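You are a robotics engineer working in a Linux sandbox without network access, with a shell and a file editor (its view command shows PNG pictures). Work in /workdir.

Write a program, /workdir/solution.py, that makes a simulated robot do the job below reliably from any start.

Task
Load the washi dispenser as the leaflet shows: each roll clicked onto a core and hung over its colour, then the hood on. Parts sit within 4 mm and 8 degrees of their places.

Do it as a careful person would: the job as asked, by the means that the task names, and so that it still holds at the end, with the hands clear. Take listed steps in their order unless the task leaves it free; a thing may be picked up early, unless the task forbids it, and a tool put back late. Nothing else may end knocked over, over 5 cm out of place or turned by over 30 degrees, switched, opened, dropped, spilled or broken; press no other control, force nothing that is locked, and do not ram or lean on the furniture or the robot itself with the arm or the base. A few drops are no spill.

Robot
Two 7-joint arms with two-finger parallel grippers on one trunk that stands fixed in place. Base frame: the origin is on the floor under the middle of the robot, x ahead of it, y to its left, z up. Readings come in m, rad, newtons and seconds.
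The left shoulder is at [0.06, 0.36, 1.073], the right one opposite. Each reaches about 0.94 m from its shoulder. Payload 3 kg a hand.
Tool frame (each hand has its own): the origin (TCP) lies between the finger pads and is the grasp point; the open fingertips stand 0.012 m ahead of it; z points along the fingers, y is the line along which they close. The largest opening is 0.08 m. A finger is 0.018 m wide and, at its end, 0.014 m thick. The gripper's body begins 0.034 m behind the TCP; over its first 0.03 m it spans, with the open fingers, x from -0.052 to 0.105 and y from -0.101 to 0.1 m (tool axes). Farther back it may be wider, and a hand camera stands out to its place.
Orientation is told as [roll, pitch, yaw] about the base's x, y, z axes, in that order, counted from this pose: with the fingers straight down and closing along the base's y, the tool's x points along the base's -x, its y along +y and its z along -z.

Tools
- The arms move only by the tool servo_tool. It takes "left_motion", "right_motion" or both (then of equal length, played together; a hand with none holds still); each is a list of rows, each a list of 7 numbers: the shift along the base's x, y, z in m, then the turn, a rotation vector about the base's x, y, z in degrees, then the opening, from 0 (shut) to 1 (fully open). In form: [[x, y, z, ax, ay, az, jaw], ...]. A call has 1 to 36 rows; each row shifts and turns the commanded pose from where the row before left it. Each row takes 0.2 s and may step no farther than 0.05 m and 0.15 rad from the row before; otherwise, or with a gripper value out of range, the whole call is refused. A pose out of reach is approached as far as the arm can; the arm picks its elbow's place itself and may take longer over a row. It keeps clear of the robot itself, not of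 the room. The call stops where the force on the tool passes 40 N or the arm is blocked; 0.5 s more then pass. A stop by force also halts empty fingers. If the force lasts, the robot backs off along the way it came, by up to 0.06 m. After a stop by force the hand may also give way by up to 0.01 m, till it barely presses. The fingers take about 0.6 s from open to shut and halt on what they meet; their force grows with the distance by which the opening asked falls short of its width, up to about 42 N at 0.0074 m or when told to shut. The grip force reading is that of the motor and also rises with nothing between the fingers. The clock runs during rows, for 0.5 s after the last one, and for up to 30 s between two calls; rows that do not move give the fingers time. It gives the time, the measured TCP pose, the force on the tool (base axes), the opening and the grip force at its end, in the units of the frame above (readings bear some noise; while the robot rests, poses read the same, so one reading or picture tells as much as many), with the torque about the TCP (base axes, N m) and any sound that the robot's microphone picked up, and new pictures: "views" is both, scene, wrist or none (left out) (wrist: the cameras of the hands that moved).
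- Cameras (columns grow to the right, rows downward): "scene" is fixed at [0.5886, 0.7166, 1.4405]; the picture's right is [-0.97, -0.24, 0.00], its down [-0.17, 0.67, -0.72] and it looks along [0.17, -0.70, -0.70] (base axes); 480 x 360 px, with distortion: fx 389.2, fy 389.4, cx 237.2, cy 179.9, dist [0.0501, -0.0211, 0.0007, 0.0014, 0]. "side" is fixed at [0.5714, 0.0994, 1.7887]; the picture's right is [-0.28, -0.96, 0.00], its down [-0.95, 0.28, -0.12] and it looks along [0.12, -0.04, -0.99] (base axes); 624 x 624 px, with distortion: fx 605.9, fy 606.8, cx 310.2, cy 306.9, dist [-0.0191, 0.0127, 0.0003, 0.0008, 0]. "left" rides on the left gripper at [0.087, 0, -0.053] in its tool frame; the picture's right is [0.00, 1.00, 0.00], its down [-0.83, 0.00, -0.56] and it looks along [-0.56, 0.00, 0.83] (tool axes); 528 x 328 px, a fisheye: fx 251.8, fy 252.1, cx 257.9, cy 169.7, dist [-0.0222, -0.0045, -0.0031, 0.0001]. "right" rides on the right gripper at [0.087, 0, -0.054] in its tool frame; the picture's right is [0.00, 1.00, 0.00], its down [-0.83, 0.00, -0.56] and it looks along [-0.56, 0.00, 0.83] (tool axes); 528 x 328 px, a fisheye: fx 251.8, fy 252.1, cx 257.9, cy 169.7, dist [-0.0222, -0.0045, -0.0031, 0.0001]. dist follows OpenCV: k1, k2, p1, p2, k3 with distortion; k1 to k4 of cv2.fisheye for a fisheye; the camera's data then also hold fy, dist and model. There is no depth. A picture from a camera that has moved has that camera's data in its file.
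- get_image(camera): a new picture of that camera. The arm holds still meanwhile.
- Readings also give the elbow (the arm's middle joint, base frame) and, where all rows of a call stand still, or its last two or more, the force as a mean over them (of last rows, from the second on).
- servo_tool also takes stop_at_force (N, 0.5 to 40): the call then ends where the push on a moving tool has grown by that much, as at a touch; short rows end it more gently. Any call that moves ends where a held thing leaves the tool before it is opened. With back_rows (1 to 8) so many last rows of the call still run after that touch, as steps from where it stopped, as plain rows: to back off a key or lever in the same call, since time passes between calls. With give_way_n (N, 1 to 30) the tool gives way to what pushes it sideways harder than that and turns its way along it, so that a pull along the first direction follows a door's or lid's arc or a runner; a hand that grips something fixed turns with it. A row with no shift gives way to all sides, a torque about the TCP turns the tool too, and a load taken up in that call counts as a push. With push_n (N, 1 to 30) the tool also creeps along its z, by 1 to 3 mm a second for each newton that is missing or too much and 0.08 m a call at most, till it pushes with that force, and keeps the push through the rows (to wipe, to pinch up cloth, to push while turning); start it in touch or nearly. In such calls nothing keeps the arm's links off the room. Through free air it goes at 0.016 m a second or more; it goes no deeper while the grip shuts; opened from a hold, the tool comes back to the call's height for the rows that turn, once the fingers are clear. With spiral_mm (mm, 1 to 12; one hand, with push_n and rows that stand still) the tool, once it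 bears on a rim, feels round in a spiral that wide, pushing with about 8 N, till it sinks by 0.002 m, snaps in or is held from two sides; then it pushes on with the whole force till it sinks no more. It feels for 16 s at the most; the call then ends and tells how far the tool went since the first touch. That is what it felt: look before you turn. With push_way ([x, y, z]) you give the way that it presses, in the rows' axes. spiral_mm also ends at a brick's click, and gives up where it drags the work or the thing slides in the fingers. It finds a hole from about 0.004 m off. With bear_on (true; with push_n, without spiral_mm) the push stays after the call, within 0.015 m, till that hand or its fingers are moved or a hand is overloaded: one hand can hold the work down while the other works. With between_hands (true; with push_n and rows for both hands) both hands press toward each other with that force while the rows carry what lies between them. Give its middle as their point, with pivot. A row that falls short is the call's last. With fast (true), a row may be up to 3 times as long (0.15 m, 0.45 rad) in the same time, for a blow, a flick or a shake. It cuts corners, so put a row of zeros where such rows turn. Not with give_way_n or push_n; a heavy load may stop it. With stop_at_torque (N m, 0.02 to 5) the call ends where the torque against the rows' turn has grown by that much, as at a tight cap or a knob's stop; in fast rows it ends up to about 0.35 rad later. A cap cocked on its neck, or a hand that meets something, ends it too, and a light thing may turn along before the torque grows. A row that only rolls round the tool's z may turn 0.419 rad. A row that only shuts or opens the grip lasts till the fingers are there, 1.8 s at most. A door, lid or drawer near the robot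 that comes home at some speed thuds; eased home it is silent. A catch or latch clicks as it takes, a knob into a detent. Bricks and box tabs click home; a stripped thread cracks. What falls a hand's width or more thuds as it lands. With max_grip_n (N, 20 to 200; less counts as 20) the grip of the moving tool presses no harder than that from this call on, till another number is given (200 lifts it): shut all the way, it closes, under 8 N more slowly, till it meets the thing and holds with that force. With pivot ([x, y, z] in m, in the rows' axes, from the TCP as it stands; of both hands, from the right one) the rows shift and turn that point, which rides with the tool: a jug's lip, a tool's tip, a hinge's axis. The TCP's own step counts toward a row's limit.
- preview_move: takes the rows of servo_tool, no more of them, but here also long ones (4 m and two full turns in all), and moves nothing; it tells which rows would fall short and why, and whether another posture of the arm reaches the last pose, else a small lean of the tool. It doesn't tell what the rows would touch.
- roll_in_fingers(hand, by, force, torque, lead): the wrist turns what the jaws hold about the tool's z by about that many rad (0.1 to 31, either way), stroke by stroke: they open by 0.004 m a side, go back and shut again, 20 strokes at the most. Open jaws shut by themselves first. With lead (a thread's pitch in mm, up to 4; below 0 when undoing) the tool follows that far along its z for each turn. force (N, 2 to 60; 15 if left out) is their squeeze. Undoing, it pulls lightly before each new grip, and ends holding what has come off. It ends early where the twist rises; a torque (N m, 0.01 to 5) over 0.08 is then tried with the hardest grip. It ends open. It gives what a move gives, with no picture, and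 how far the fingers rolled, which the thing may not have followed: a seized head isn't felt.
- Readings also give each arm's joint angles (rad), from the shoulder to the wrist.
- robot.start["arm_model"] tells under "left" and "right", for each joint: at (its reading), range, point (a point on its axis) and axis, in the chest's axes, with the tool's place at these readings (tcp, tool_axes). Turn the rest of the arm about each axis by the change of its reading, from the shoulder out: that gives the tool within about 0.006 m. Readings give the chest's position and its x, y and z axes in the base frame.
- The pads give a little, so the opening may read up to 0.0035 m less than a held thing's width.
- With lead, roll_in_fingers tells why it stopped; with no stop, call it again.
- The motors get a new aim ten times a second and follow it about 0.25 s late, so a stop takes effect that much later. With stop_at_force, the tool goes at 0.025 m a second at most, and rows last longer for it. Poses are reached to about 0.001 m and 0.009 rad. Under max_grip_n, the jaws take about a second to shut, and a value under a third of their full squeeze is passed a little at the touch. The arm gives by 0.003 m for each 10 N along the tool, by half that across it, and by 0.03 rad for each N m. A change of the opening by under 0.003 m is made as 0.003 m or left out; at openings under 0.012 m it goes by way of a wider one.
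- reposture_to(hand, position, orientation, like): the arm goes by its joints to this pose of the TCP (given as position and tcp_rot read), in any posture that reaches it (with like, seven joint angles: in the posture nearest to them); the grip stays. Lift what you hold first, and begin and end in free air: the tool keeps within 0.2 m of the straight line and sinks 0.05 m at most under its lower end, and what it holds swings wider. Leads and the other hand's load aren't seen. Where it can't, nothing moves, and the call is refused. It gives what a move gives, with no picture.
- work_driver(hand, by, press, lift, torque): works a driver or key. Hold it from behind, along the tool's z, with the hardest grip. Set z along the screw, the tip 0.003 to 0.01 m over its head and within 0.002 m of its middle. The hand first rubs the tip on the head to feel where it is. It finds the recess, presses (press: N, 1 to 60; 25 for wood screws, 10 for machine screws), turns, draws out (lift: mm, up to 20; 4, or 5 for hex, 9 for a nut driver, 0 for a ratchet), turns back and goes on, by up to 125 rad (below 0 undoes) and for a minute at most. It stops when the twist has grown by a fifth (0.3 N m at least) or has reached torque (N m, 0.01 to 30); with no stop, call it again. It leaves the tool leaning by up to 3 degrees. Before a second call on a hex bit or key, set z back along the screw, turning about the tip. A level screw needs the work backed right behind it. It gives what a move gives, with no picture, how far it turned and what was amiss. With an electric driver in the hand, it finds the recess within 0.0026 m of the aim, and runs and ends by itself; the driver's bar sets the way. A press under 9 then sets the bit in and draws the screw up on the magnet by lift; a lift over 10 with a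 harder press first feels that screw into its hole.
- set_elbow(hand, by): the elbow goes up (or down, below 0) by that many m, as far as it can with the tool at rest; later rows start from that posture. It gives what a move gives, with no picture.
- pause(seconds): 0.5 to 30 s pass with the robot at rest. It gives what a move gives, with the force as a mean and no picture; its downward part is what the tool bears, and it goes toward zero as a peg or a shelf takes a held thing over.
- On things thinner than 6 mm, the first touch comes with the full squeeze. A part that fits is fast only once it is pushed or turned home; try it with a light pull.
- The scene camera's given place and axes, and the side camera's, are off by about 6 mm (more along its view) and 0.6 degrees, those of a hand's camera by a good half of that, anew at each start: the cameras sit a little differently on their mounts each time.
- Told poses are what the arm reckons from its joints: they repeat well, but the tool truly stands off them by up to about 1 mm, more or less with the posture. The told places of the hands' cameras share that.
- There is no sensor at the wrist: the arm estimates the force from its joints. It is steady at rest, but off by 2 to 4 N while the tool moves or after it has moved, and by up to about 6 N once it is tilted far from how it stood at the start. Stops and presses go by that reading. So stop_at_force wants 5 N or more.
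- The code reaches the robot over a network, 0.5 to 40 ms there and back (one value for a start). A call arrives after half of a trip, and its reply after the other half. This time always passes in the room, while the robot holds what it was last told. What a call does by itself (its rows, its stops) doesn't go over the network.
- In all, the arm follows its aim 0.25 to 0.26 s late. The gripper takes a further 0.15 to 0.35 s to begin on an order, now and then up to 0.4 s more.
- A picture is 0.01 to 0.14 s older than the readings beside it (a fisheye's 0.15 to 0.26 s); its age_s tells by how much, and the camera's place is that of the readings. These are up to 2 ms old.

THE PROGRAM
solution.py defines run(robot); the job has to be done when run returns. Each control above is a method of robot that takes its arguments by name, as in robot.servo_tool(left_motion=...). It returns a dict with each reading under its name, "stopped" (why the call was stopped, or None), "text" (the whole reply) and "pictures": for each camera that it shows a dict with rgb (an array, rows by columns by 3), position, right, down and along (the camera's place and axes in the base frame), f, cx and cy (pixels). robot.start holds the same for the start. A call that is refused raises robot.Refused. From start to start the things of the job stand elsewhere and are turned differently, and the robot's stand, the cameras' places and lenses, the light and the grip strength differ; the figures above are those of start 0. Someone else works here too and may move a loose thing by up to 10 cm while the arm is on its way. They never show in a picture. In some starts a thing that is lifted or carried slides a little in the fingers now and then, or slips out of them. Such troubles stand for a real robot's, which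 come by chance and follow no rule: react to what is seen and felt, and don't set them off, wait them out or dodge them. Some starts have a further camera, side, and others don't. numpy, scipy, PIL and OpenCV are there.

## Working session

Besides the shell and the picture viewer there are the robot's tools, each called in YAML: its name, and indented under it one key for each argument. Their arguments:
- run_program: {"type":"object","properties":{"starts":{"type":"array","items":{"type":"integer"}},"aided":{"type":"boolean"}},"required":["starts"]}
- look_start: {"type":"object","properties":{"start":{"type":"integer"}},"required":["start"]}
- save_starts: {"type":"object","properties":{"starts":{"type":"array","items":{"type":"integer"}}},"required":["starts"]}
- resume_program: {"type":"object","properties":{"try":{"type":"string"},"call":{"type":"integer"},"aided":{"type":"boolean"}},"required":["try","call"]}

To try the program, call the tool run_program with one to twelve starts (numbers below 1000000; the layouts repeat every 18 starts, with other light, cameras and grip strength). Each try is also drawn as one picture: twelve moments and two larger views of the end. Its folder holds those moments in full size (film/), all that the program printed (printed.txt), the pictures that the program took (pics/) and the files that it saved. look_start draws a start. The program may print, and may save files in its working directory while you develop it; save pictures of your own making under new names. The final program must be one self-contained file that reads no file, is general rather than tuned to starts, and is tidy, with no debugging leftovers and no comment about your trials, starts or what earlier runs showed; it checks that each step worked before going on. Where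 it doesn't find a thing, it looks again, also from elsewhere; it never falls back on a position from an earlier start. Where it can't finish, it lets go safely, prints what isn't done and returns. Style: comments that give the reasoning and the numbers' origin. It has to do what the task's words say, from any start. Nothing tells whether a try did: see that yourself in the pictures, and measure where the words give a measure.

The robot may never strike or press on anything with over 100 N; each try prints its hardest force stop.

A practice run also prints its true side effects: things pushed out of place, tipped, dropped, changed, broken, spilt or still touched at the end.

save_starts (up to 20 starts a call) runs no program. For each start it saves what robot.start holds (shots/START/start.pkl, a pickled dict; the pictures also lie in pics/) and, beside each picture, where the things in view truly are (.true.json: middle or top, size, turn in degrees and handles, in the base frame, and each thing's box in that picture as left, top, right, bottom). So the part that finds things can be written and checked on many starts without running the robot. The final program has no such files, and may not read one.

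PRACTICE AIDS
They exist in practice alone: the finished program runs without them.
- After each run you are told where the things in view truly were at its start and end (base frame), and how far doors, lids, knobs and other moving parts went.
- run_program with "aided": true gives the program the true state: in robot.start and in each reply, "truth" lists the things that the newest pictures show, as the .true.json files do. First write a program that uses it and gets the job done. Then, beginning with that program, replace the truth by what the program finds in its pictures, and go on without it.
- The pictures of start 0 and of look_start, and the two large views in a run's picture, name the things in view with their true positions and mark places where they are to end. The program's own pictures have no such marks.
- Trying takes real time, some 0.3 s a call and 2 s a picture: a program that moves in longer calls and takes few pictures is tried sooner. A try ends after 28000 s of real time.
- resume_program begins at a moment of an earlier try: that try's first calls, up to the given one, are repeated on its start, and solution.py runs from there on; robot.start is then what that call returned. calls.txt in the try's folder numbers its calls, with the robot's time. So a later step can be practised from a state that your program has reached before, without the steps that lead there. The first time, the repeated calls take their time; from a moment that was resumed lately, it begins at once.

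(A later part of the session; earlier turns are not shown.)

```bash
cd /workdir && cat src/c_vision.py src/f_eyes.py
```

```text
# ---------------------------------------------------------------------------------------------------------------------
# Pictures: what colour a pixel is, where an outline runs, and the pose that puts the outline there
# ---------------------------------------------------------------------------------------------------------------------
# log(R/G) and log(B/G) of the materials under white light, read from pictures of them. The hood's knob is "yellow".
CHROMA = {"white": (0, 0), "board": (-0.125, -0.06), "wood": (0.16, -0.345),
          "red": (0.68, -0.085), "orange": (0.42, -0.32), "yellow": (0.17, -0.68),
          "green": (-0.155, -0.29), "blue": (-0.305, 0.18), "purple": (0.245, 0.28)}
WIDE, NARROW = (6, 4, 3, 2, 1.5), (3, 2, 1.5)       # how many pixels off an edge is sought, round by round


class View:
    """One picture of a hand camera."""

    def __init__(self, arm, picture):
        self.arm, self.tool, self.width, self.lens = arm, arm.pose, arm.width, picture
        self.rgb = cv2.GaussianBlur(picture["rgb"].astype(np.float32), (0, 0), 0.6)
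        # The lens lights a circle of 1.05 rad about its axis; within it, the fingers hide what lies behind them.
        self.clear = np.zeros(self.rgb.shape[:2], np.float32)
        cv2.circle(self.clear, (round(picture["cx"]), round(picture["cy"])), round(0.99 * picture["f"]), 1, -1)
        self.clear[:2] = self.clear[-18:] = 0
        for side in (-1, 1):
            pad = grid((-10, 10), (-1, 18), (13.5, -14))
            link = grid((-14, 14), (14, 38), (-8, -36))
            for finger in (pad, link):
                self.cover(apply(self.tool, (finger * MM + arm.width / 2 * Y) * (1, side, 1)))
        self.balance()

    def cover(self, points):
        """Marks what these points surround as hidden."""
        cv2.fillConvexPoly(self.clear, cv2.convexHull(self.project(points).round().astype(np.int32)), 0)

    def balance(self):
        """Takes the camera's colour cast out. `shares` then tells how well each pixel fits each material."""
        log = np.log(self.rgb * self.arm.gains + 4)
        chroma = log[..., ::2] - log[..., 1:2]
        fits = []
        for own in np.float32(list(CHROMA.values())):
            # Glare pales a colour and shade deepens it, by about a third; its hue stays.
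            depth = np.clip(chroma @ own / (own @ own + 1e-9), 0.72, 1.8)
            fits.append(np.exp(-np.sum((chroma - depth[..., None] * own) ** 2, axis=-1) / (2 * 0.06 ** 2)))
        self.shares = dict(zip(CHROMA, fits / (np.sum(fits, axis=0) + 0.01)))
        # A clear wall has no colour, but dims what is behind it by a tenth or so: only steps in this layer count.
        self.shares["glass"] = -6 * log.mean(axis=-1)

    @property
    def camera(self):
        return self.tool @ self.arm.mount

    def project(self, points, camera=None):
        """The pixels of points, by OpenCV's fisheye model."""
        camera = self.camera if camera is None else camera
        local = (points - camera[:3, 3]) @ camera[:3, :3]
        off_axis = np.hypot(local[..., 0], local[..., 1]) + 1e-12
        theta = np.minimum(np.arctan2(off_axis, local[..., 2]), 1.5)
        scale = theta * np.polyval([*self.lens["dist"][::-1], 1], theta ** 2) / off_axis
        lens = self.lens
        return local[..., :2] * scale[..., None] * (lens["f"], lens["fy"]) + (lens["cx"], lens["cy"])

    @staticmethod
    def read(layer, pixels):
        """The values of a picture-sized layer at the pixels (at least two axes of them); 0 outside."""
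        where = pixels.reshape(len(pixels), -1, 2).astype(np.float32)
        return cv2.remap(layer, where, None, cv2.INTER_LINEAR).reshape(pixels.shape[:-1] + layer.shape[2:])

    def shows(self, points, blocks=()):
        """Which of the points are in the picture and behind neither the hand nor any of the blocks."""
        shown = self.read(self.clear, self.project(points)[None])[0] > 0.99
        if blocks:
            sight = unit(self.camera[:3, 3] - points)[:, None] * np.arange(2, 90, 4)[:, None] * MM
            shown &= clearance(points[:, None] + sight, blocks) > 0
        return shown

    def scale(self, point):
        """The length that one pixel spans at the point."""
        return np.linalg.norm(point - self.camera[:3, 3]) / self.lens["f"]


@dataclass
class Part:
    """A convex part of a thing. The parts of one thing are stacked along its z."""
    corners: np.ndarray
    material: str
    side: int = 1               # 1: the material lies inside the outline, -1: outside
    skirt: float = 0.0          # a side wall this high lies under it, whose foot could be taken for the outline


def along_ring(ring, spacing):
    """Evenly spaced points on a closed line, and the way along it at each."""
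    steps = np.roll(ring, -1, axis=0) - ring
    ends = np.cumsum(np.linalg.norm(steps, axis=1))
    count = int(np.clip(ends[-1] / spacing, 8, 200))
    at = (np.arange(count) + 0.5) * ends[-1] / count
    index = np.searchsorted(ends, at)
    along = unit(steps[index])
    return ring[index] + steps[index] - along * (ends[index] - at)[:, None], along


def outlines(parts, view, pose, spacing):
    """The stretches of outline where the camera should see a material end, `spacing` pixels from point to point.

    Yields the material, the points, the way along the outline and the way toward the material, in the base frame.
    """
    eye = (view.camera[:3, 3] - pose[:3, 3]) @ pose[:3, :3]
    # Of stacked parts, one can only hide those that lie farther along z from the eye.
    parts = sorted(parts, key=lambda part: max(part.corners[:, 2].min() - eye[2], eye[2] - part.corners[:, 2].max()))
    rings, walls = [], []
    for part in parts:
        rays = part.corners - eye
        local = rays @ around(eye, unit(rays).mean(axis=0))[:3, :3]
        ring = cv2.convexHull(np.float32(1e3 * local[:, :2] / local[:, 2:]), returnPoints=False).ravel()
        rings.append(part.corners[ring])
        walls.append(unit(np.cross(rays[ring], np.roll(rays[ring], -1, axis=0))))
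    pixel = view.scale(pose[:3, 3])
    for rank, part in enumerate(parts):
        points, along = along_ring(rings[rank], spacing * pixel)
        inward = part.side * unit(np.cross(points - eye, along))
        stretches = {}
        open_ = part.skirt * inward[:, 2] < 0.6 * pixel
        for other_rank, other in enumerate(parts):
            # Outlines less than two pixels apart blur into one, so neither of them is used.
            inside = (unit(points - eye) @ walls[other_rank].T).min(axis=1) * view.lens["f"]
            if other.material == "glass":
                open_ &= (inside > 2) | (other_rank >= rank)        # it hides nothing
            elif other is not part:
                if other_rank > rank and other.material != part.material:
                    stretches[other.material] = stretches.get(other.material, False) | open_ & (inside > 2)
                open_ &= inside < -2
        stretches[None] = open_
        for behind, chosen in stretches.items():
            # Shade greys the white parts, so a colour next to them tells their outline better.
            material, side = (behind, -1) if behind and part.material == "white" else (part.material, 1)
            if chosen.any():
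                axes = pose[:3, :3].T
                yield material, apply(pose, points[chosen]), along[chosen] @ axes, side * inward[chosen] @ axes


def scan(parts, views, poses, shifts, gap, count=1):
    """Tries each pose at each shift. Returns the `count` poses, each at its best shift, that explain most outline.

    The two sides of an outline are read `gap` away from it, so that is how finely the tries have to be spaced.
    """
    scores = np.zeros((len(poses), len(shifts)))
    for score, pose in zip(scores, poses):
        for view in views:
            for material, points, _, inward in outlines(parts, view, pose, 9):
                inner, outer = (view.project(points + side * gap * inward + shifts[:, None]) for side in (1, -1))
                contrast = view.read(view.shares[material], inner) - view.read(view.shares[material], outer)
                score += np.sum((np.clip(contrast, -1, 1) - 0.1) * view.read(view.clear, outer), axis=1)
    return [shift(shifts[scores[best].argmax()]) @ poses[best] for best in np.argsort(-scores.max(axis=1))[:count]]


@dataclass
class Edges:
    """Where one view shows the outline of a thing: each point of the thing lies on a line normal . pixel = level."""
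    view: View
    points: np.ndarray      # in the thing's frame
    normals: np.ndarray
    levels: np.ndarray
    shown: int              # how many points of the outline were in sight, found or not ...
    total: int              # ... and how many it has

    def misses(self, pose, camera=None):
        return np.sum(self.view.project(apply(pose, self.points), camera) * self.normals, axis=1) - self.levels


def find_edges(parts, view, pose, reach, blocks):
    """Looks `reach` pixels to either side of the outline for the sharpest change of colour where a material ends."""
    across = np.arange(-reach - 2, reach + 2.1, 0.5)
    found, shown, total = [np.empty((0, 6))], 0, 0
    for material, points, along, inward in outlines(parts, view, pose, 3.5):
        total += len(points)
        usable = view.shows(points, blocks)
        points, along, inward = points[usable], along[usable], inward[usable]
        if not len(points):
            continue
        shown += len(points)
        pixels = view.project(points)
        tangents = unit(view.project(points + 1e-4 * along) - pixels)
        normals = tangents[:, ::-1] * (1, -1)
        normals *= np.sign(np.sum(normals * (view.project(points + 1e-4 * inward) - pixels), axis=1))[:, None]
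        strip = (pixels[:, None, None] + normals[:, None, None] * across[:, None, None]
                 + tangents[:, None, None] * np.array([[-1.2], [0], [1.2]]))
        colour, share = (view.read(layer, strip).mean(axis=2) for layer in (view.rgb, view.shares[material]))
        change = np.linalg.norm(colour[:, 4:-2] - colour[:, 2:-4], axis=-1)     # one sample more than `ends` each way
        ends = np.clip(share[:, 8:] - share[:, :-8], 0, 0.6)
        peaks = (change[:, 1:-1] >= change[:, :-2]) & (change[:, 1:-1] > change[:, 2:])
        rating = peaks * (ends > 0.2) * ends * change[:, 1:-1] * np.exp(-0.5 * (across[4:-4] / reach) ** 2)
        rows = np.flatnonzero(rating.max(axis=1) > 0)
        best = rating[rows].argmax(axis=1)
        before, peak, after = (change[rows, best + step] for step in range(3))
        offset = across[best + 4] + 0.25 * (before - after) / (before - 2 * peak + after)   # the top of a parabola
        found.append(np.column_stack([(points[rows] - pose[:3, 3]) @ pose[:3, :3], normals[rows],
                                      np.sum(pixels[rows] * normals[rows], axis=1) + offset]))
    found = np.vstack(found)
    return Edges(view, found[:, :3], found[:, 3:5], found[:, 5], shown, total)


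def nudge(change):
    """A small motion: a shift in m and a rotation vector in degrees."""
    pose = shift(change[:3])
    pose[:3, :3] = cv2.Rodrigues(np.radians(change[3:]))[0]
    return pose


def settle(misses, values, tolerance):
    """Gauss-Newton steps toward values that make the misses (pixels) small. Each value is in units of its own prior
    spread about 0; a miss counts less and less past `tolerance`, as it is then likely another thing's edge."""
    for _ in range(3):
        now = misses(values)
        slopes = np.array([misses(values + step) - now for step in 1e-3 * np.eye(len(values))]) / 1e-3
        weighted = slopes / (tolerance ** 2 + now ** 2 + now ** 4 / (4 * tolerance ** 2))
        values = values - np.linalg.solve(weighted @ slopes.T + np.eye(len(values)), weighted @ now + values)
    return values


@dataclass
class Sighting:
    pose: np.ndarray
    agreement: float        # the share of the outline in sight that was found where the pose has it
    sight: float            # the share of the outline that was in sight
    evidence: float         # points found, less half of those missed


def fit(parts, views, guess, spread, blocks=(), reaches=WIDE):
    """Refines a pose. `spread` says how far it may be off along (mm) and about (degrees) each of its own axes."""
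    spread = np.multiply(spread, (MM, MM, MM, 1, 1, 1))
    values = np.zeros(6)

    def misses(trial):
        return np.concatenate([[], *(each.misses(guess @ nudge(trial * spread)) for each in edges)])

    for reach in reaches:
        edges = [find_edges(parts, view, guess @ nudge(values * spread), reach, blocks) for view in views]
        values = settle(misses, values, 0.4 * reach)
    shown, total = sum(each.shown for each in edges), sum(each.total for each in edges)
    hits = np.sum(np.abs(misses(values)) < 1.2)
    evidence = hits - (shown - hits) / 2
    return Sighting(guess @ nudge(values * spread), hits / max(shown, 1), shown / max(total, 1), evidence)


def best_fit(parts, views, guesses, spread, blocks=(), reaches=WIDE):
    sightings = [fit(parts, views, guess, spread, blocks, reaches) for guess in guesses]
    return max(sightings, key=lambda found: found.evidence)


# ---------------------------------------------------------------------------------------------------------------------
# Finding the things
# ---------------------------------------------------------------------------------------------------------------------
def nearest(views, point, count=3):
    """The views that show the point largest."""
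    ring = drum(15 * MM, 0, count=6) + point
    return sorted((view for view in views if view.shows(ring).mean() > 0.6), key=lambda view: view.scale(point))[:count]


class Eyes:
    """Keeps the scene up to date from the hand cameras' pictures."""

    def __init__(self, robot, arms, scene):
        self.robot, self.arms, self.scene = robot, arms, scene

    def view(self, arm):
        picture = self.robot.get_image(camera=arm.side)["pictures"][arm.side]
        if arm.mount is None:
            told = shift(picture["position"])
            axes = np.transpose([picture["right"], picture["down"], picture["along"]])
            told[:3, :3] = Rotation.from_matrix(axes).as_matrix()
            arm.mount = np.linalg.inv(arm.pose) @ told
        return View(arm, picture)

    # -- once, at the start ---------------------------------------------------------------------------------------

    def find_board(self, views):
        """The board is the rectangle of its size that has wood all round it. Its colour sets the white balance."""
        # Tried are all places on a table between 0.66 and 0.84 m high where the arms could work.
        shifts = grid(span(0.27, 0.012), span(0.24, 0.012), span(0.09, 0.03))
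        pose, = scan(BOARD_PARTS, views, [shift((0.6, 0.0, 0.75))], shifts, 14 * MM)
        turns = [pose @ spin(Z, yaw) for yaw in span(12, 1.5)]
        pose, = scan(BOARD_PARTS, views, turns, grid(*[span(0.02, 0.005)] * 3), 7 * MM)
        points = apply(pose, grid(span(0.9 * BOARD_HALF[0], 0.01), span(0.9 * BOARD_HALF[1], 0.01), (0,)))
        if not all(view.shows(points).any() for view in views):
            return False
        for view in views:
            seen = np.median(view.read(view.rgb, view.project(points[view.shows(points)])[None])[0], axis=0)
            view.arm.gains = np.float32(np.exp(np.insert(CHROMA["board"], 1, 0)) * seen[1] / seen)
            view.balance()
        found = fit(BOARD_PARTS, views, pose, (10, 10, 10, 0, 0, 2))
        self.scene.board = found.pose
        return found.agreement > 0.3

    def gauge(self, view):
        """The dispenser's edges in one view, or None. Each view gets its own fit, as the camera may be 6 mm off."""
        dispenser = self.scene.dispenser
        shifts = grid(span(0.016, 0.002), span(0.016, 0.002), (0,))
        pose, = scan(dispenser.parts(), [view], [dispenser.pose], shifts, 2.5 * MM)
        found = fit(dispenser.parts(), [view], pose, (3, 3, 5, 1, 1, 2), [dispenser.uprights(pose)])
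        if found.agreement > 0.4 and found.sight > 0.3:
            return find_edges(dispenser.parts(), view, found.pose, 1.5, [dispenser.uprights(found.pose)])
        return None

    def calibrate(self, edges, overview):
        """Finds how the cameras truly sit: only with the true mounts do all views of the dispenser agree on its pose.

        Returns False if they can't be made to agree, as when the dispenser was moved between them.
        """
        guess, told = self.scene.dispenser.pose, [arm.mount for arm in self.arms]
        # The spreads of the dispenser's pose, of each mount and of the tool's pose in each view, by the robot's notes.
        spreads = [(5, 5, 5, 0, 0, 2)] + [(3, 3, 3, 0.4, 0.4, 0.4)] * 2
        spreads += [(0.4, 0.4, 0.4, 0.08, 0.08, 0.08)] * len(edges)
        spreads = np.multiply(spreads, (MM, MM, MM, 1, 1, 1))

        def poses(values):
            changes = [nudge(each) for each in values.reshape(-1, 6) * spreads]
            return guess @ changes[0], dict(zip(self.arms, np.matmul(told, changes[1:3]))), changes[3:]

        def misses(values):
            dispenser, mounts, errors = poses(values)
            return np.concatenate([each.misses(dispenser, each.view.tool @ error @ mounts[each.view.arm])
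                                   for each, error in zip(edges, errors)])

        values = np.zeros(spreads.size)
        for tolerance in (10, 3, 0.8):
            values = settle(misses, values, tolerance)
        hits = np.split(np.abs(misses(values)) < 1.2, np.cumsum([len(each.points) for each in edges[:-1]]))
        if min(each.mean() for each in hits) < 0.6:
            return False
        self.scene.dispenser.pose, mounts, _ = poses(values)
        for arm in self.arms:
            arm.mount = mounts[arm]
        board = raised(self.scene.board, self.scene.dispenser.pose[2, 3] - self.scene.board[2, 3])
        self.scene.board = fit(BOARD_PARTS, overview, board, (5, 5, 0, 0, 0, 1)).pose
        return True

    def find_cores(self, views):
        """The frames of the cores that stand on posts."""
        cores = []
        for point in self.patches(views, "white", SEAT_Z + HUB_TOP, FLANGE_R + 2 * MM, 12, on_board=True):
            core = self.core(nearest(views, point), shift(point - HUB_TOP * Z))
            if core is not None and all(distance(core, other) > 2 * FLANGE_R for other in cores):
                cores.append(core)
        return cores

    # -- searching ------------------------------------------------------------------------------------------------

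    def patches(self, views, material, height, radius, count, on_board=False):
        """Where, at that height over board or table, the views agree most on a patch of the material of that size."""
        step = 4 * MM
        xs, ys = span(0.3, step), span(0.6, step)
        points = apply(self.scene.board, grid(xs, ys, (0,))).reshape(len(xs), len(ys), 3)
        floor = self.scene.floor_height(points)
        points[..., 2] = floor + height
        votes, weights = 0, 0
        for view in views:
            pixels = view.project(points)
            rays = view.camera[:3, 3] - points
            # Near and steep views count most.
            weight = view.read(view.clear, pixels) * np.abs(0.3 * rays[..., 2] / np.sum(rays ** 2, axis=-1)) ** 3
            votes, weights = votes + weight * view.read(view.shares[material], pixels), weights + weight
        votes = votes / (weights + 0.01) * (floor == self.scene.board[2, 3] if on_board else 1)
        away = np.hypot(*np.meshgrid(*[span(1.5 * radius, step)] * 2)) / radius
        middle, rim = 1.0 * (away < 1), 1.0 * (abs(away - 1.25) < 0.25)
        votes = cv2.filter2D(votes, -1, middle / middle.sum() - rim / rim.sum())
        tops = (votes == cv2.dilate(votes, np.ones((11, 11)))) & (votes > 0.03)
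        tops &= clearance(points[..., None, :], self.scene.room()) > 0      # the leaflet has pictures of everything
        return points[tops][np.argsort(-votes[tops])[:count]]

    def search(self, thing, views, thorough):
        """The likeliest sighting of a missing thing, or None. Unless `thorough`, it must lie as such things do."""
        best = None
        for height in thing.heights if thorough else thing.heights[:1]:
            for point in self.patches(views, thing.material, height, thing.radius, 3, thing is self.scene.dispenser):
                near = nearest(views, point)
                # With so many poses to try, something always fits one view; so of two views, both must show it.
                guesses = thing.guesses(near, point, thorough) if len(near) >= (len(views) if thorough else 1) else []
                if guesses:
                    found = best_fit(thing.parts(), near, guesses, thing.spread, self.scene.screens(thing))
                    # A dozen points of outline can agree by chance, as with the wood's grain.
                    if found.sight > 0.35 and found.evidence > (best.evidence if best else 12):
                        best = found
                        if best.agreement > thing.sure + 0.15:
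                            return best
        return best

    # -- close looks ----------------------------------------------------------------------------------------------

    def confirm(self, thing, views):
        """Measures the thing anew where it should be. If it isn't there, it is missing."""
        found = thing.measure(views, self.scene.screens(thing))
        if found.sight < 0.15:
            return True         # too little of it is in sight to say anything new
        if found.agreement < thing.sure - 0.1:
            thing.lose()
            return False
        self.scene.update(thing, found.pose)
        return True

    def review(self, view, but):
        """Marks as missing whatever the view should show plainly and doesn't: someone has moved it."""
        for thing in self.scene.things:
            if thing is not but and not thing.placed and view.scale(thing.pose[:3, 3]) < 1.1 * MM:
                found = fit(thing.parts(), [view], thing.pose, thing.spread, self.scene.screens(thing), (4, 2))
                if found.sight > 0.6 and found.agreement < thing.sure - 0.3:
                    thing.lose()

    @staticmethod
    def core(views, guess):
        """The frame of a core that stands on its post within 12 mm of the guess, or None."""
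        pose, = scan(CORE_PARTS, views, [guess], grid(span(0.012, 0.002), span(0.012, 0.002), (0,)), 2 * MM)
        found = fit(CORE_PARTS, views, pose, (3, 3, 0.3, 0, 0, 0), reaches=WIDE[1:])
        return found.pose if found.agreement > 0.5 else None
```

```bash
cd /workdir && sed -n 135,200p runs/040_start3008/calls.txt | tr '\n' ';'; ls runs/040_start3008/pics | grep png | tr '\n' ' '; ls dev
```

```text
135 240.6 s get_image;136 242.0 s servo_tool;137 243.6 s servo_tool;138 245.2 s servo_tool;139 248.7 s servo_tool;140 248.8 s get_image;141 250.2 s servo_tool;142 252.6 s servo_tool;143 254.1 s servo_tool;144 255.2 s servo_tool;145 256.6 s servo_tool;146 256.6 s get_image;147 261.0 s servo_tool;148 261.0 s get_image;149 262.3 s servo_tool;150 263.8 s servo_tool;151 265.5 s servo_tool;152 269.8 s servo_tool;153 271.1 s servo_tool;154 272.1 s servo_tool;155 273.4 s servo_tool;156 274.9 s servo_tool;157 277.1 s reposture_to;158 278.2 s servo_tool;159 278.2 s get_image;160 282.0 s servo_tool;161 282.1 s get_image;162 286.2 s servo_tool;163 286.2 s get_image;164 292.5 s servo_tool;165 295.3 s reposture_to;166 302.3 s servo_tool;167 302.3 s get_image;168 306.4 s servo_tool;169 309.0 s reposture_to;170 310.7 s servo_tool;171 310.7 s get_image;172 312.2 s servo_tool;173 313.7 s servo_tool;174 315.4 s servo_tool;175 319.0 s servo_tool;176 320.4 s servo_tool;177 321.3 s servo_tool;178 322.6 s servo_tool;179 325.9 s servo_tool;180 325.9 s get_image;181 329.3 s servo_tool;182 329.3 s get_image;183 333.4 s servo_tool;184 333.5 s get_image;185 337.9 s servo_tool;186 340.7 s reposture_to;187 341.9 s servo_tool;188 345.4 s reposture_to;189 347.1 s servo_tool;190 347.1 s get_image;191 348.6 s servo_tool;192 350.2 s servo_tool;193 352.0 s servo_tool;194 358.3 s servo_tool;195 358.4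 s get_image;196 359.9 s servo_tool;197 361.6 s servo_tool;198 362.9 s servo_tool;199 363.6 s servo_tool;200 365.0 s servo_tool;000_left.png 000_right.png 000_scene.png 000_side.png 003_left.png 004_right.png 010_left.png 012_left.png 015_left.png 017_left.png 020_left.png 022_left.png 030_right.png 032_right.png 037_right.png 040_right.png 042_right.png 045_right.png 054_left.png 060_left.png 076_right.png 083_right.png 093_right.png 099_right.png 106_right.png 113_left.png 115_left.png 126_left.png 128_left.png 130_left.png 133_left.png 139_left.png 151_left.png 157_left.png 164_left.png 170_left.png 177_left.png 179_left.png 191_left.png 193_left.png 196_left.png 201_right.png 205_right.png 215_right.png 217_right.png 219_right.png 226_left.png 232_left.png 242_left.png 247_left.png 259_right.png 262_right.png 267_right.png 279_left.png 285_left.png 296_left.png 301_left.png 309_left.png 314_left.png 320_left.png 327_right.png 329_right.png 331_right.png 336_right.png base.py
base2.py
cam.py
collect.py
colstat.py
e1.py
e2.py
e3.py
e4.py
ed.py
eyes_true.py
fit1.py
force.py
he0.npy
kin.py
log.py
mock.py
mont.py
obs.py
r5a.py
r5b.py
rect0.py
resume5.py
stress.py
stress_hood.py
vis.py
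vis2.py
zoom.py
```

```bash
cd /workdir && cat dev/mont.py; python3 - <<'E'
import cv2,numpy as np
d='runs/040_start3008/pics/'
ns=['170_left','177_left','179_left','191_left','193_left','196_left']
ims=[cv2.resize(cv2.imread(d+n+'.png'),None,fx=1.3,fy=1.3,interpolation=cv2.INTER_CUBIC) for n in ns]
for im,n in zip(ims,ns): cv2.putText(im,n,(5,20),0,0.7,(0,0,255),2)
cv2.imwrite('/tmp/m.png',np.vstack([np.hstack(ims[i:i+2]) for i in (0,2,4)]))
E
```

```text
import sys,pickle,cv2,numpy as np
out=sys.argv[1]; sc=float(sys.argv[2]); cols=int(sys.argv[3]); ims=[]
for f in sys.argv[4:]:
    crop=None
    if ':' in f: f,c=f.split(':'); crop=list(map(int,c.split(',')))
    im=pickle.load(open(f,'rb'))['pic']['rgb'][...,::-1] if f.endswith('pkl') else cv2.imread(f)
    if crop: im=im[crop[1]:crop[3],crop[0]:crop[2]]
    im=cv2.resize(np.ascontiguousarray(im),None,fx=sc,fy=sc,interpolation=cv2.INTER_CUBIC if sc>1 else cv2.INTER_AREA)
    cv2.putText(im,f.split('/')[-1][:-4],(4,14),0,0.5,(255,0,255),1)
    ims.append(im)
H=max(i.shape[0] for i in ims); W=max(i.shape[1] for i in ims)
ims=[np.pad(i,((0,H-i.shape[0]),(0,W-i.shape[1]),(0,0))) for i in ims]
while len(ims)%cols: ims.append(ims[0]*0)
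cv2.imwrite(out,np.vstack([np.hstack(ims[i:i+cols]) for i in range(0,len(ims),cols)]))
```

View /tmp/m.png

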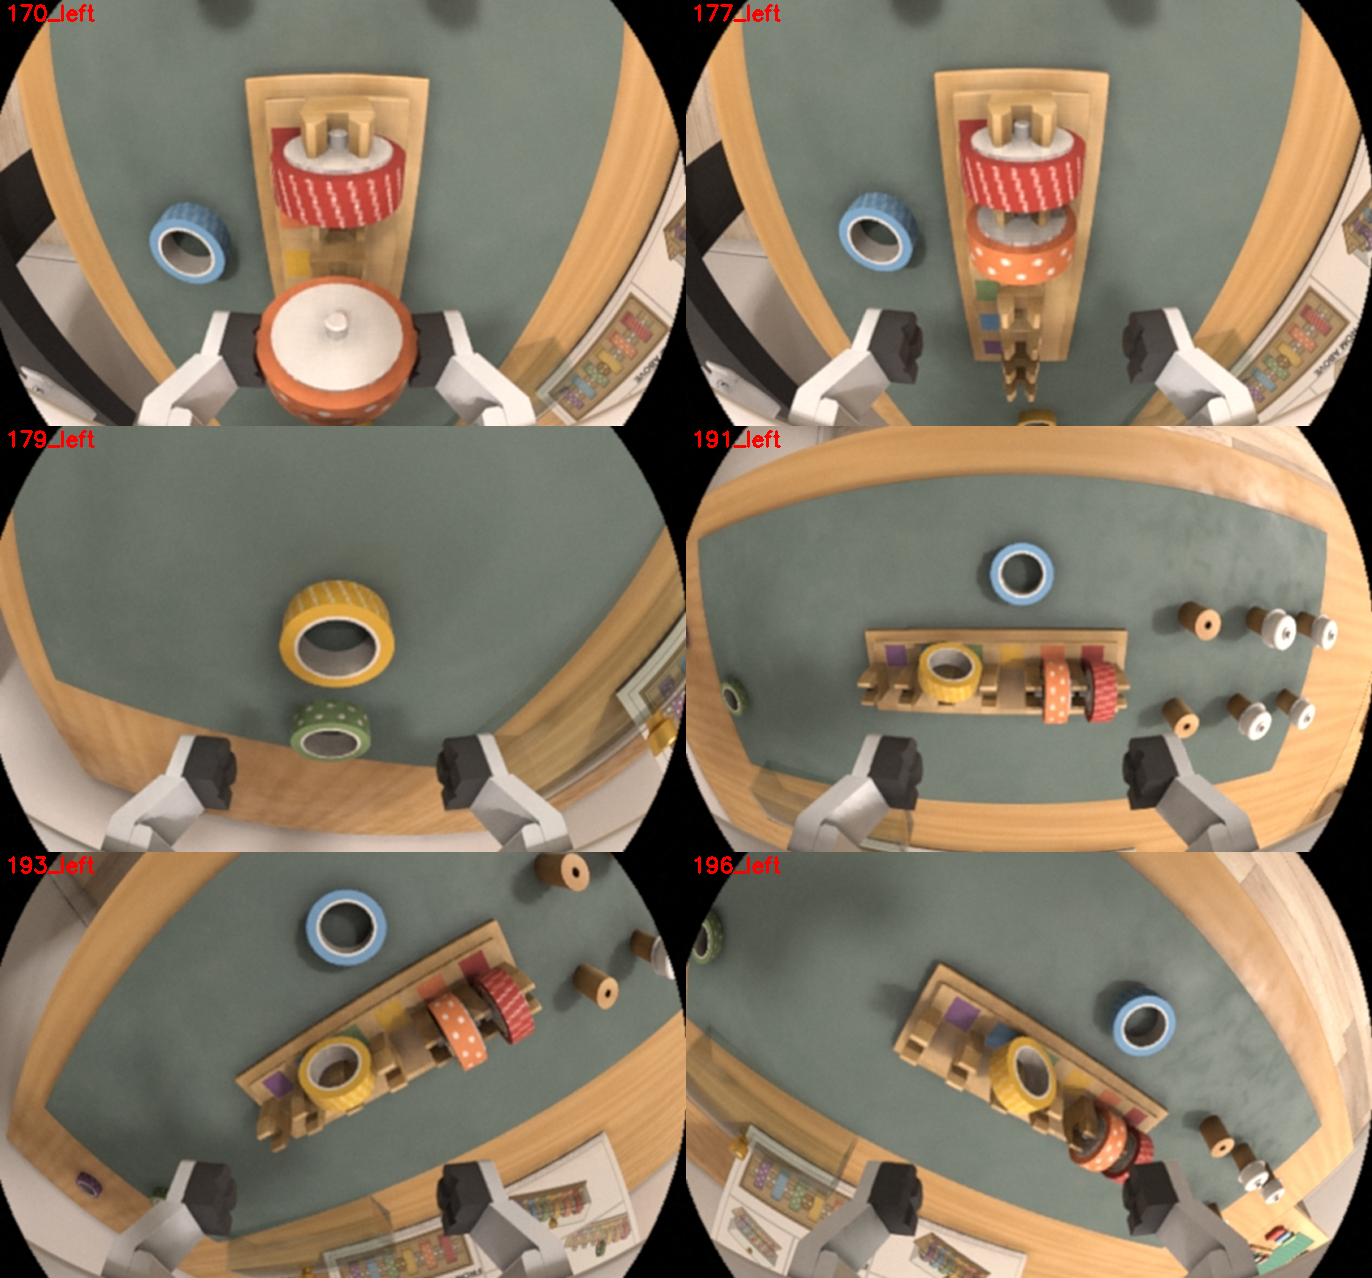

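```bash
cd /workdir && cat dev/stress.py; cat dev/resume5.py; nproc; ls runs | tail -30 | tr '\n' ' '; python3 dev/mont.py /tmp/m.png 5 3 runs/040_start3008/pics/191_left.png:150,130,260,240 runs/040_start3008/pics/193_left.png:210,120,320,230 runs/040_start3008/pics/196_left.png:205,115,315,225
```

```text
# ---- development only: lets things fall on purpose, to practise the recovery
def _stress(p_roll=0.12,p_hood=0.8):
    orig=Job.carry; S={}
    def carry(self,plan,*stops):
        thing=S['thing']; arm=plan.arm
        rng=S.setdefault('rng',np.random.default_rng(int(abs(self.scene.board[:3,3].sum())*1e7)+SEED))
        hood=thing.name=='hood'
        if len(stops)==3 and distance(stops[0],arm.aim)<0.14 and np.hypot(*(arm.aim-plan.take)[:2,3])<0.005 and rng.random()<(p_hood if hood else p_roll) and S.get(thing.name,0)<(1 if hood else 3):
            S[thing.name]=S.get(thing.name,0)+1
            poses=way(arm.aim,stops,CARRY_STEP); poses=np.concatenate([poses]+[poses[-1:]]*5)
            k=int(rng.integers(2,len(poses)-4)); first=max(0,k-30)
            if first: arm.play(poses[:first])
            part=poses[first:k+4]; before=np.concatenate([arm.aim[None],part[:-1]])
            jaw=np.where(np.arange(first,k+4)<k,0,plan.hold.opening/FULL_OPENING)
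            rows=np.column_stack([part[:,:3,3]-before[:,:3,3],np.degrees(rotation_between(before,part)),jaw])
            arm.read(arm.robot.servo_tool(**{arm.side+'_motion':rows.tolist()})); arm.aim=arm.pose; arm.opening=plan.hold.opening
            print('   !!! STRESS drop',thing.name,getattr(thing,'cored',''),'row',k,'of',len(poses)-5,poses[k+1][:3,3].round(3),file=open('log.txt','a'))
            raise Dropped
        return orig(self,plan,*stops)
    Job.carry=carry; pick=Job.pick
    def pick1(self,thing,*a): S['thing']=thing; return pick(self,thing,*a)
    Job.pick=pick1
SEED=2
_stress()


def _five(lay_first):
    survey = Job.survey
    def s(self):
        survey(self)
        for r in self.scene.rolls[:5]:
            r.cored, r.placed, r.pose = True, True, self.scene.place(r)
        self.scene.rolls[5].pose = None
        self.scene.rolls[5].last = np.array([0.6, 0.1, 0.76])
    Job.survey = s
    Job.find_cores = lambda self, views: (setattr(self.scene, 'cores', self.eyes.find_cores(views)), setattr(self.scene, 'posts', [shift((x, y, 0.79)) for x in (0.59, 0.68) for y in (0.14, 0.218, 0.296)]))
    if lay_first:
        tc = Job.toward_core
        Job.toward_core = lambda self, roll: abs(roll.pose[2, 2]) > 0.7 and tc(self, roll)
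2
032_start2006 032_start2007 032_start2009 032_start2011 032_start2012 032_start2013 032_start2016 032_start2018 032_start2019 032_start2020 032_start2022 033_start2022 034_start2022 035_start2022 036_start2022 037_start2022 038_start2022 039_start2022 040_start3000 040_start3001 040_start3002 040_start3003 040_start3004 040_start3005 040_start3006 040_start3007 040_start3008 040_start3009 040_start3010 040_start3011 
```

View /tmp/m.png

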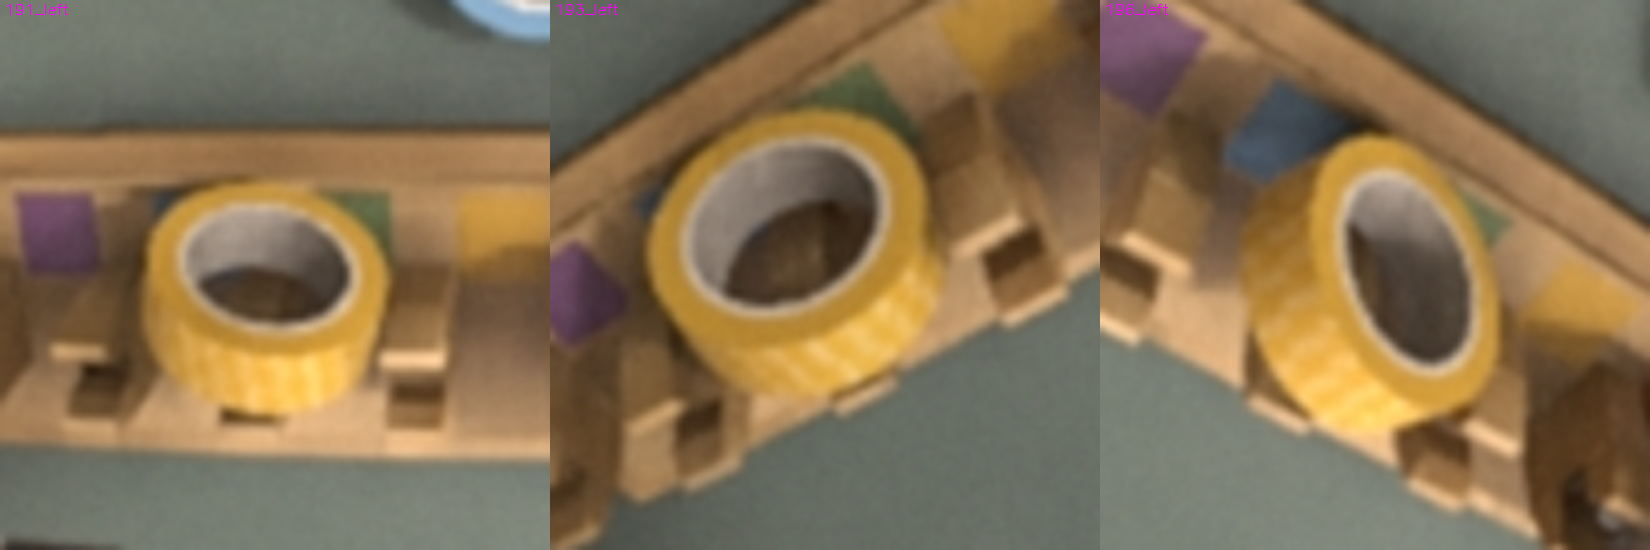

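```bash
cd /workdir && mkdir -p v/bak7 && cp src/*.py v/bak7/ && cat dev/mock.py | head -40; ls shots | head -30 | tr '\n' ' '; cat dev/ed.py; ls runs/039_start2022 | head -5
```

```text
import sys,pickle,json,numpy as np,time,io,contextlib
src=''.join(open(f).read() for f in ('src/a_head.py','src/b_arm.py','src/c_things.py','src/d_plan.py','dev/eyes_true.py','src/g_job.py','dev/log.py'))
open('v/mocksol.py','w').write(src); sys.path.insert(0,'v')
import mocksol as S
from scipy.spatial.transform import Rotation as Rot
class Mock:
    class Refused(Exception): pass
    def __init__(s,n):
        s.start=pickle.load(open(f'shots/{n}/start.pkl','rb')); T={}
        for c in('scene','side','left','right'):
            for t in json.load(open(f'shots/{n}/pics/000_{c}.true.json'))['things']: T[t['name']+(str(t['centre']) if t['name']=='tape core' else '')]=t
        b=T['loading board']['centre']; T={k:v for k,v in T.items() if 'core' not in k}
        for dx in(-.05,.04):
            for dy in(.165,.243,.321): T[f'c{dx}{dy}']=dict(name='tape core',centre=[b[0]+dx,b[1]+dy,0.79],yaw=90,tilt=0)
        s.T=T; s.start['truth']=list(T.values()); s.ch={h:S.Chain(s.start,h) for h in('left','right')}
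        s.q={h:np.array(s.start[h+'_joint angles']) for h in s.ch}; s.cmd={h:s.ch[h].forward(s.q[h][None])[0][0] for h in s.ch}; s.w={h:.08 for h in s.ch}; s.held=None
        s.start.update(s.reply()); s.rows=0; s.calls=0
    def reply(s):
        o=dict(stopped=None,text='')
        for h in s.ch:
            p=s.cmd[h]; o[h+'_position']=p[:3,3].tolist(); o[h+'_tcp_rot']=Rot.from_matrix(p[:3,:3]@S.DOWN[:3,:3]).as_euler('xyz'); o[h+'_joint angles']=s.q[h]; o[h+'_grip_width']=s.w[h]; o[h+'_ft_force']=[0,0,0]
        return o
    def servo_tool(s,left_motion=None,right_motion=None,**k):
        h='left' if left_motion else 'right'; rows=np.array(left_motion or right_motion); path=[]; s.rows+=len(rows); s.calls+=1
        assert len(rows)<=36 and np.linalg.norm(rows[:,:3],axis=1).max()<=0.05 and np.linalg.norm(rows[:,3:6],axis=1).max()<=8.59
        for r in rows:
            p=s.cmd[h].copy(); p[:3,3]+=r[:3]; p[:3,:3]=Rot.from_rotvec(np.radians(r[3:6])).as_matrix()@p[:3,:3]; s.cmd[h]=p; path.append(p)
        Q,m=s.ch[h].follow(s.q[h],np.array(path)); s.q[h]=Q[-1]
        if m<0.02: print('!!! margin',h,m,Q[-1].round(2))
        if rows[-1,6]==0 and s.held is None:
            t=min((t for t in s.T.values() if 'roll' in t['name'] or 'hood' in t['name']),key=lambda t:np.linalg.norm(np.subtract(t['centre'],s.cmd[h][:3,3])[:2]))
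            s.held=(t,np.linalg.inv(s.cmd[h])@S.shift(t['centre'])@S.spin(S.Z,t['yaw']),h); s.w[h]=0.042 if 'roll' in t['name'] else 0.019
        if rows[-1,6]>0:
            s.w[h]=rows[-1,6]*.08
            if s.held and s.held[2]==h: s.held=None
        if s.held:
            p=s.cmd[s.held[2]]@s.held[1]; s.held[0]['centre']=p[:3,3].round(4).tolist()
            if 'hood' in s.held[0]['name']: s.held[0]['yaw']=np.degrees(np.arctan2(p[1,0],p[0,0])); s.held[0]['tilt']=0
        return s.reply()
    def reposture_to(s,hand,position,orientation,like):
0 1 10 11 12 13 14 15 16 17 2 3 4 5 6 7 8 9 def sub(path, old, new, count=1):
    s=open(path).read(); assert s.count(old)==count,(path,old,s.count(old)); open(path,'w').write(s.replace(old,new))
A,B,C,D,P,F,G=['/workdir/src/'+n+'.py' for n in('a_head','b_arm','c_vision','d_things','e_plan','f_eyes','g_job')]
calls.txt
film
film.png
log.txt
pics
```

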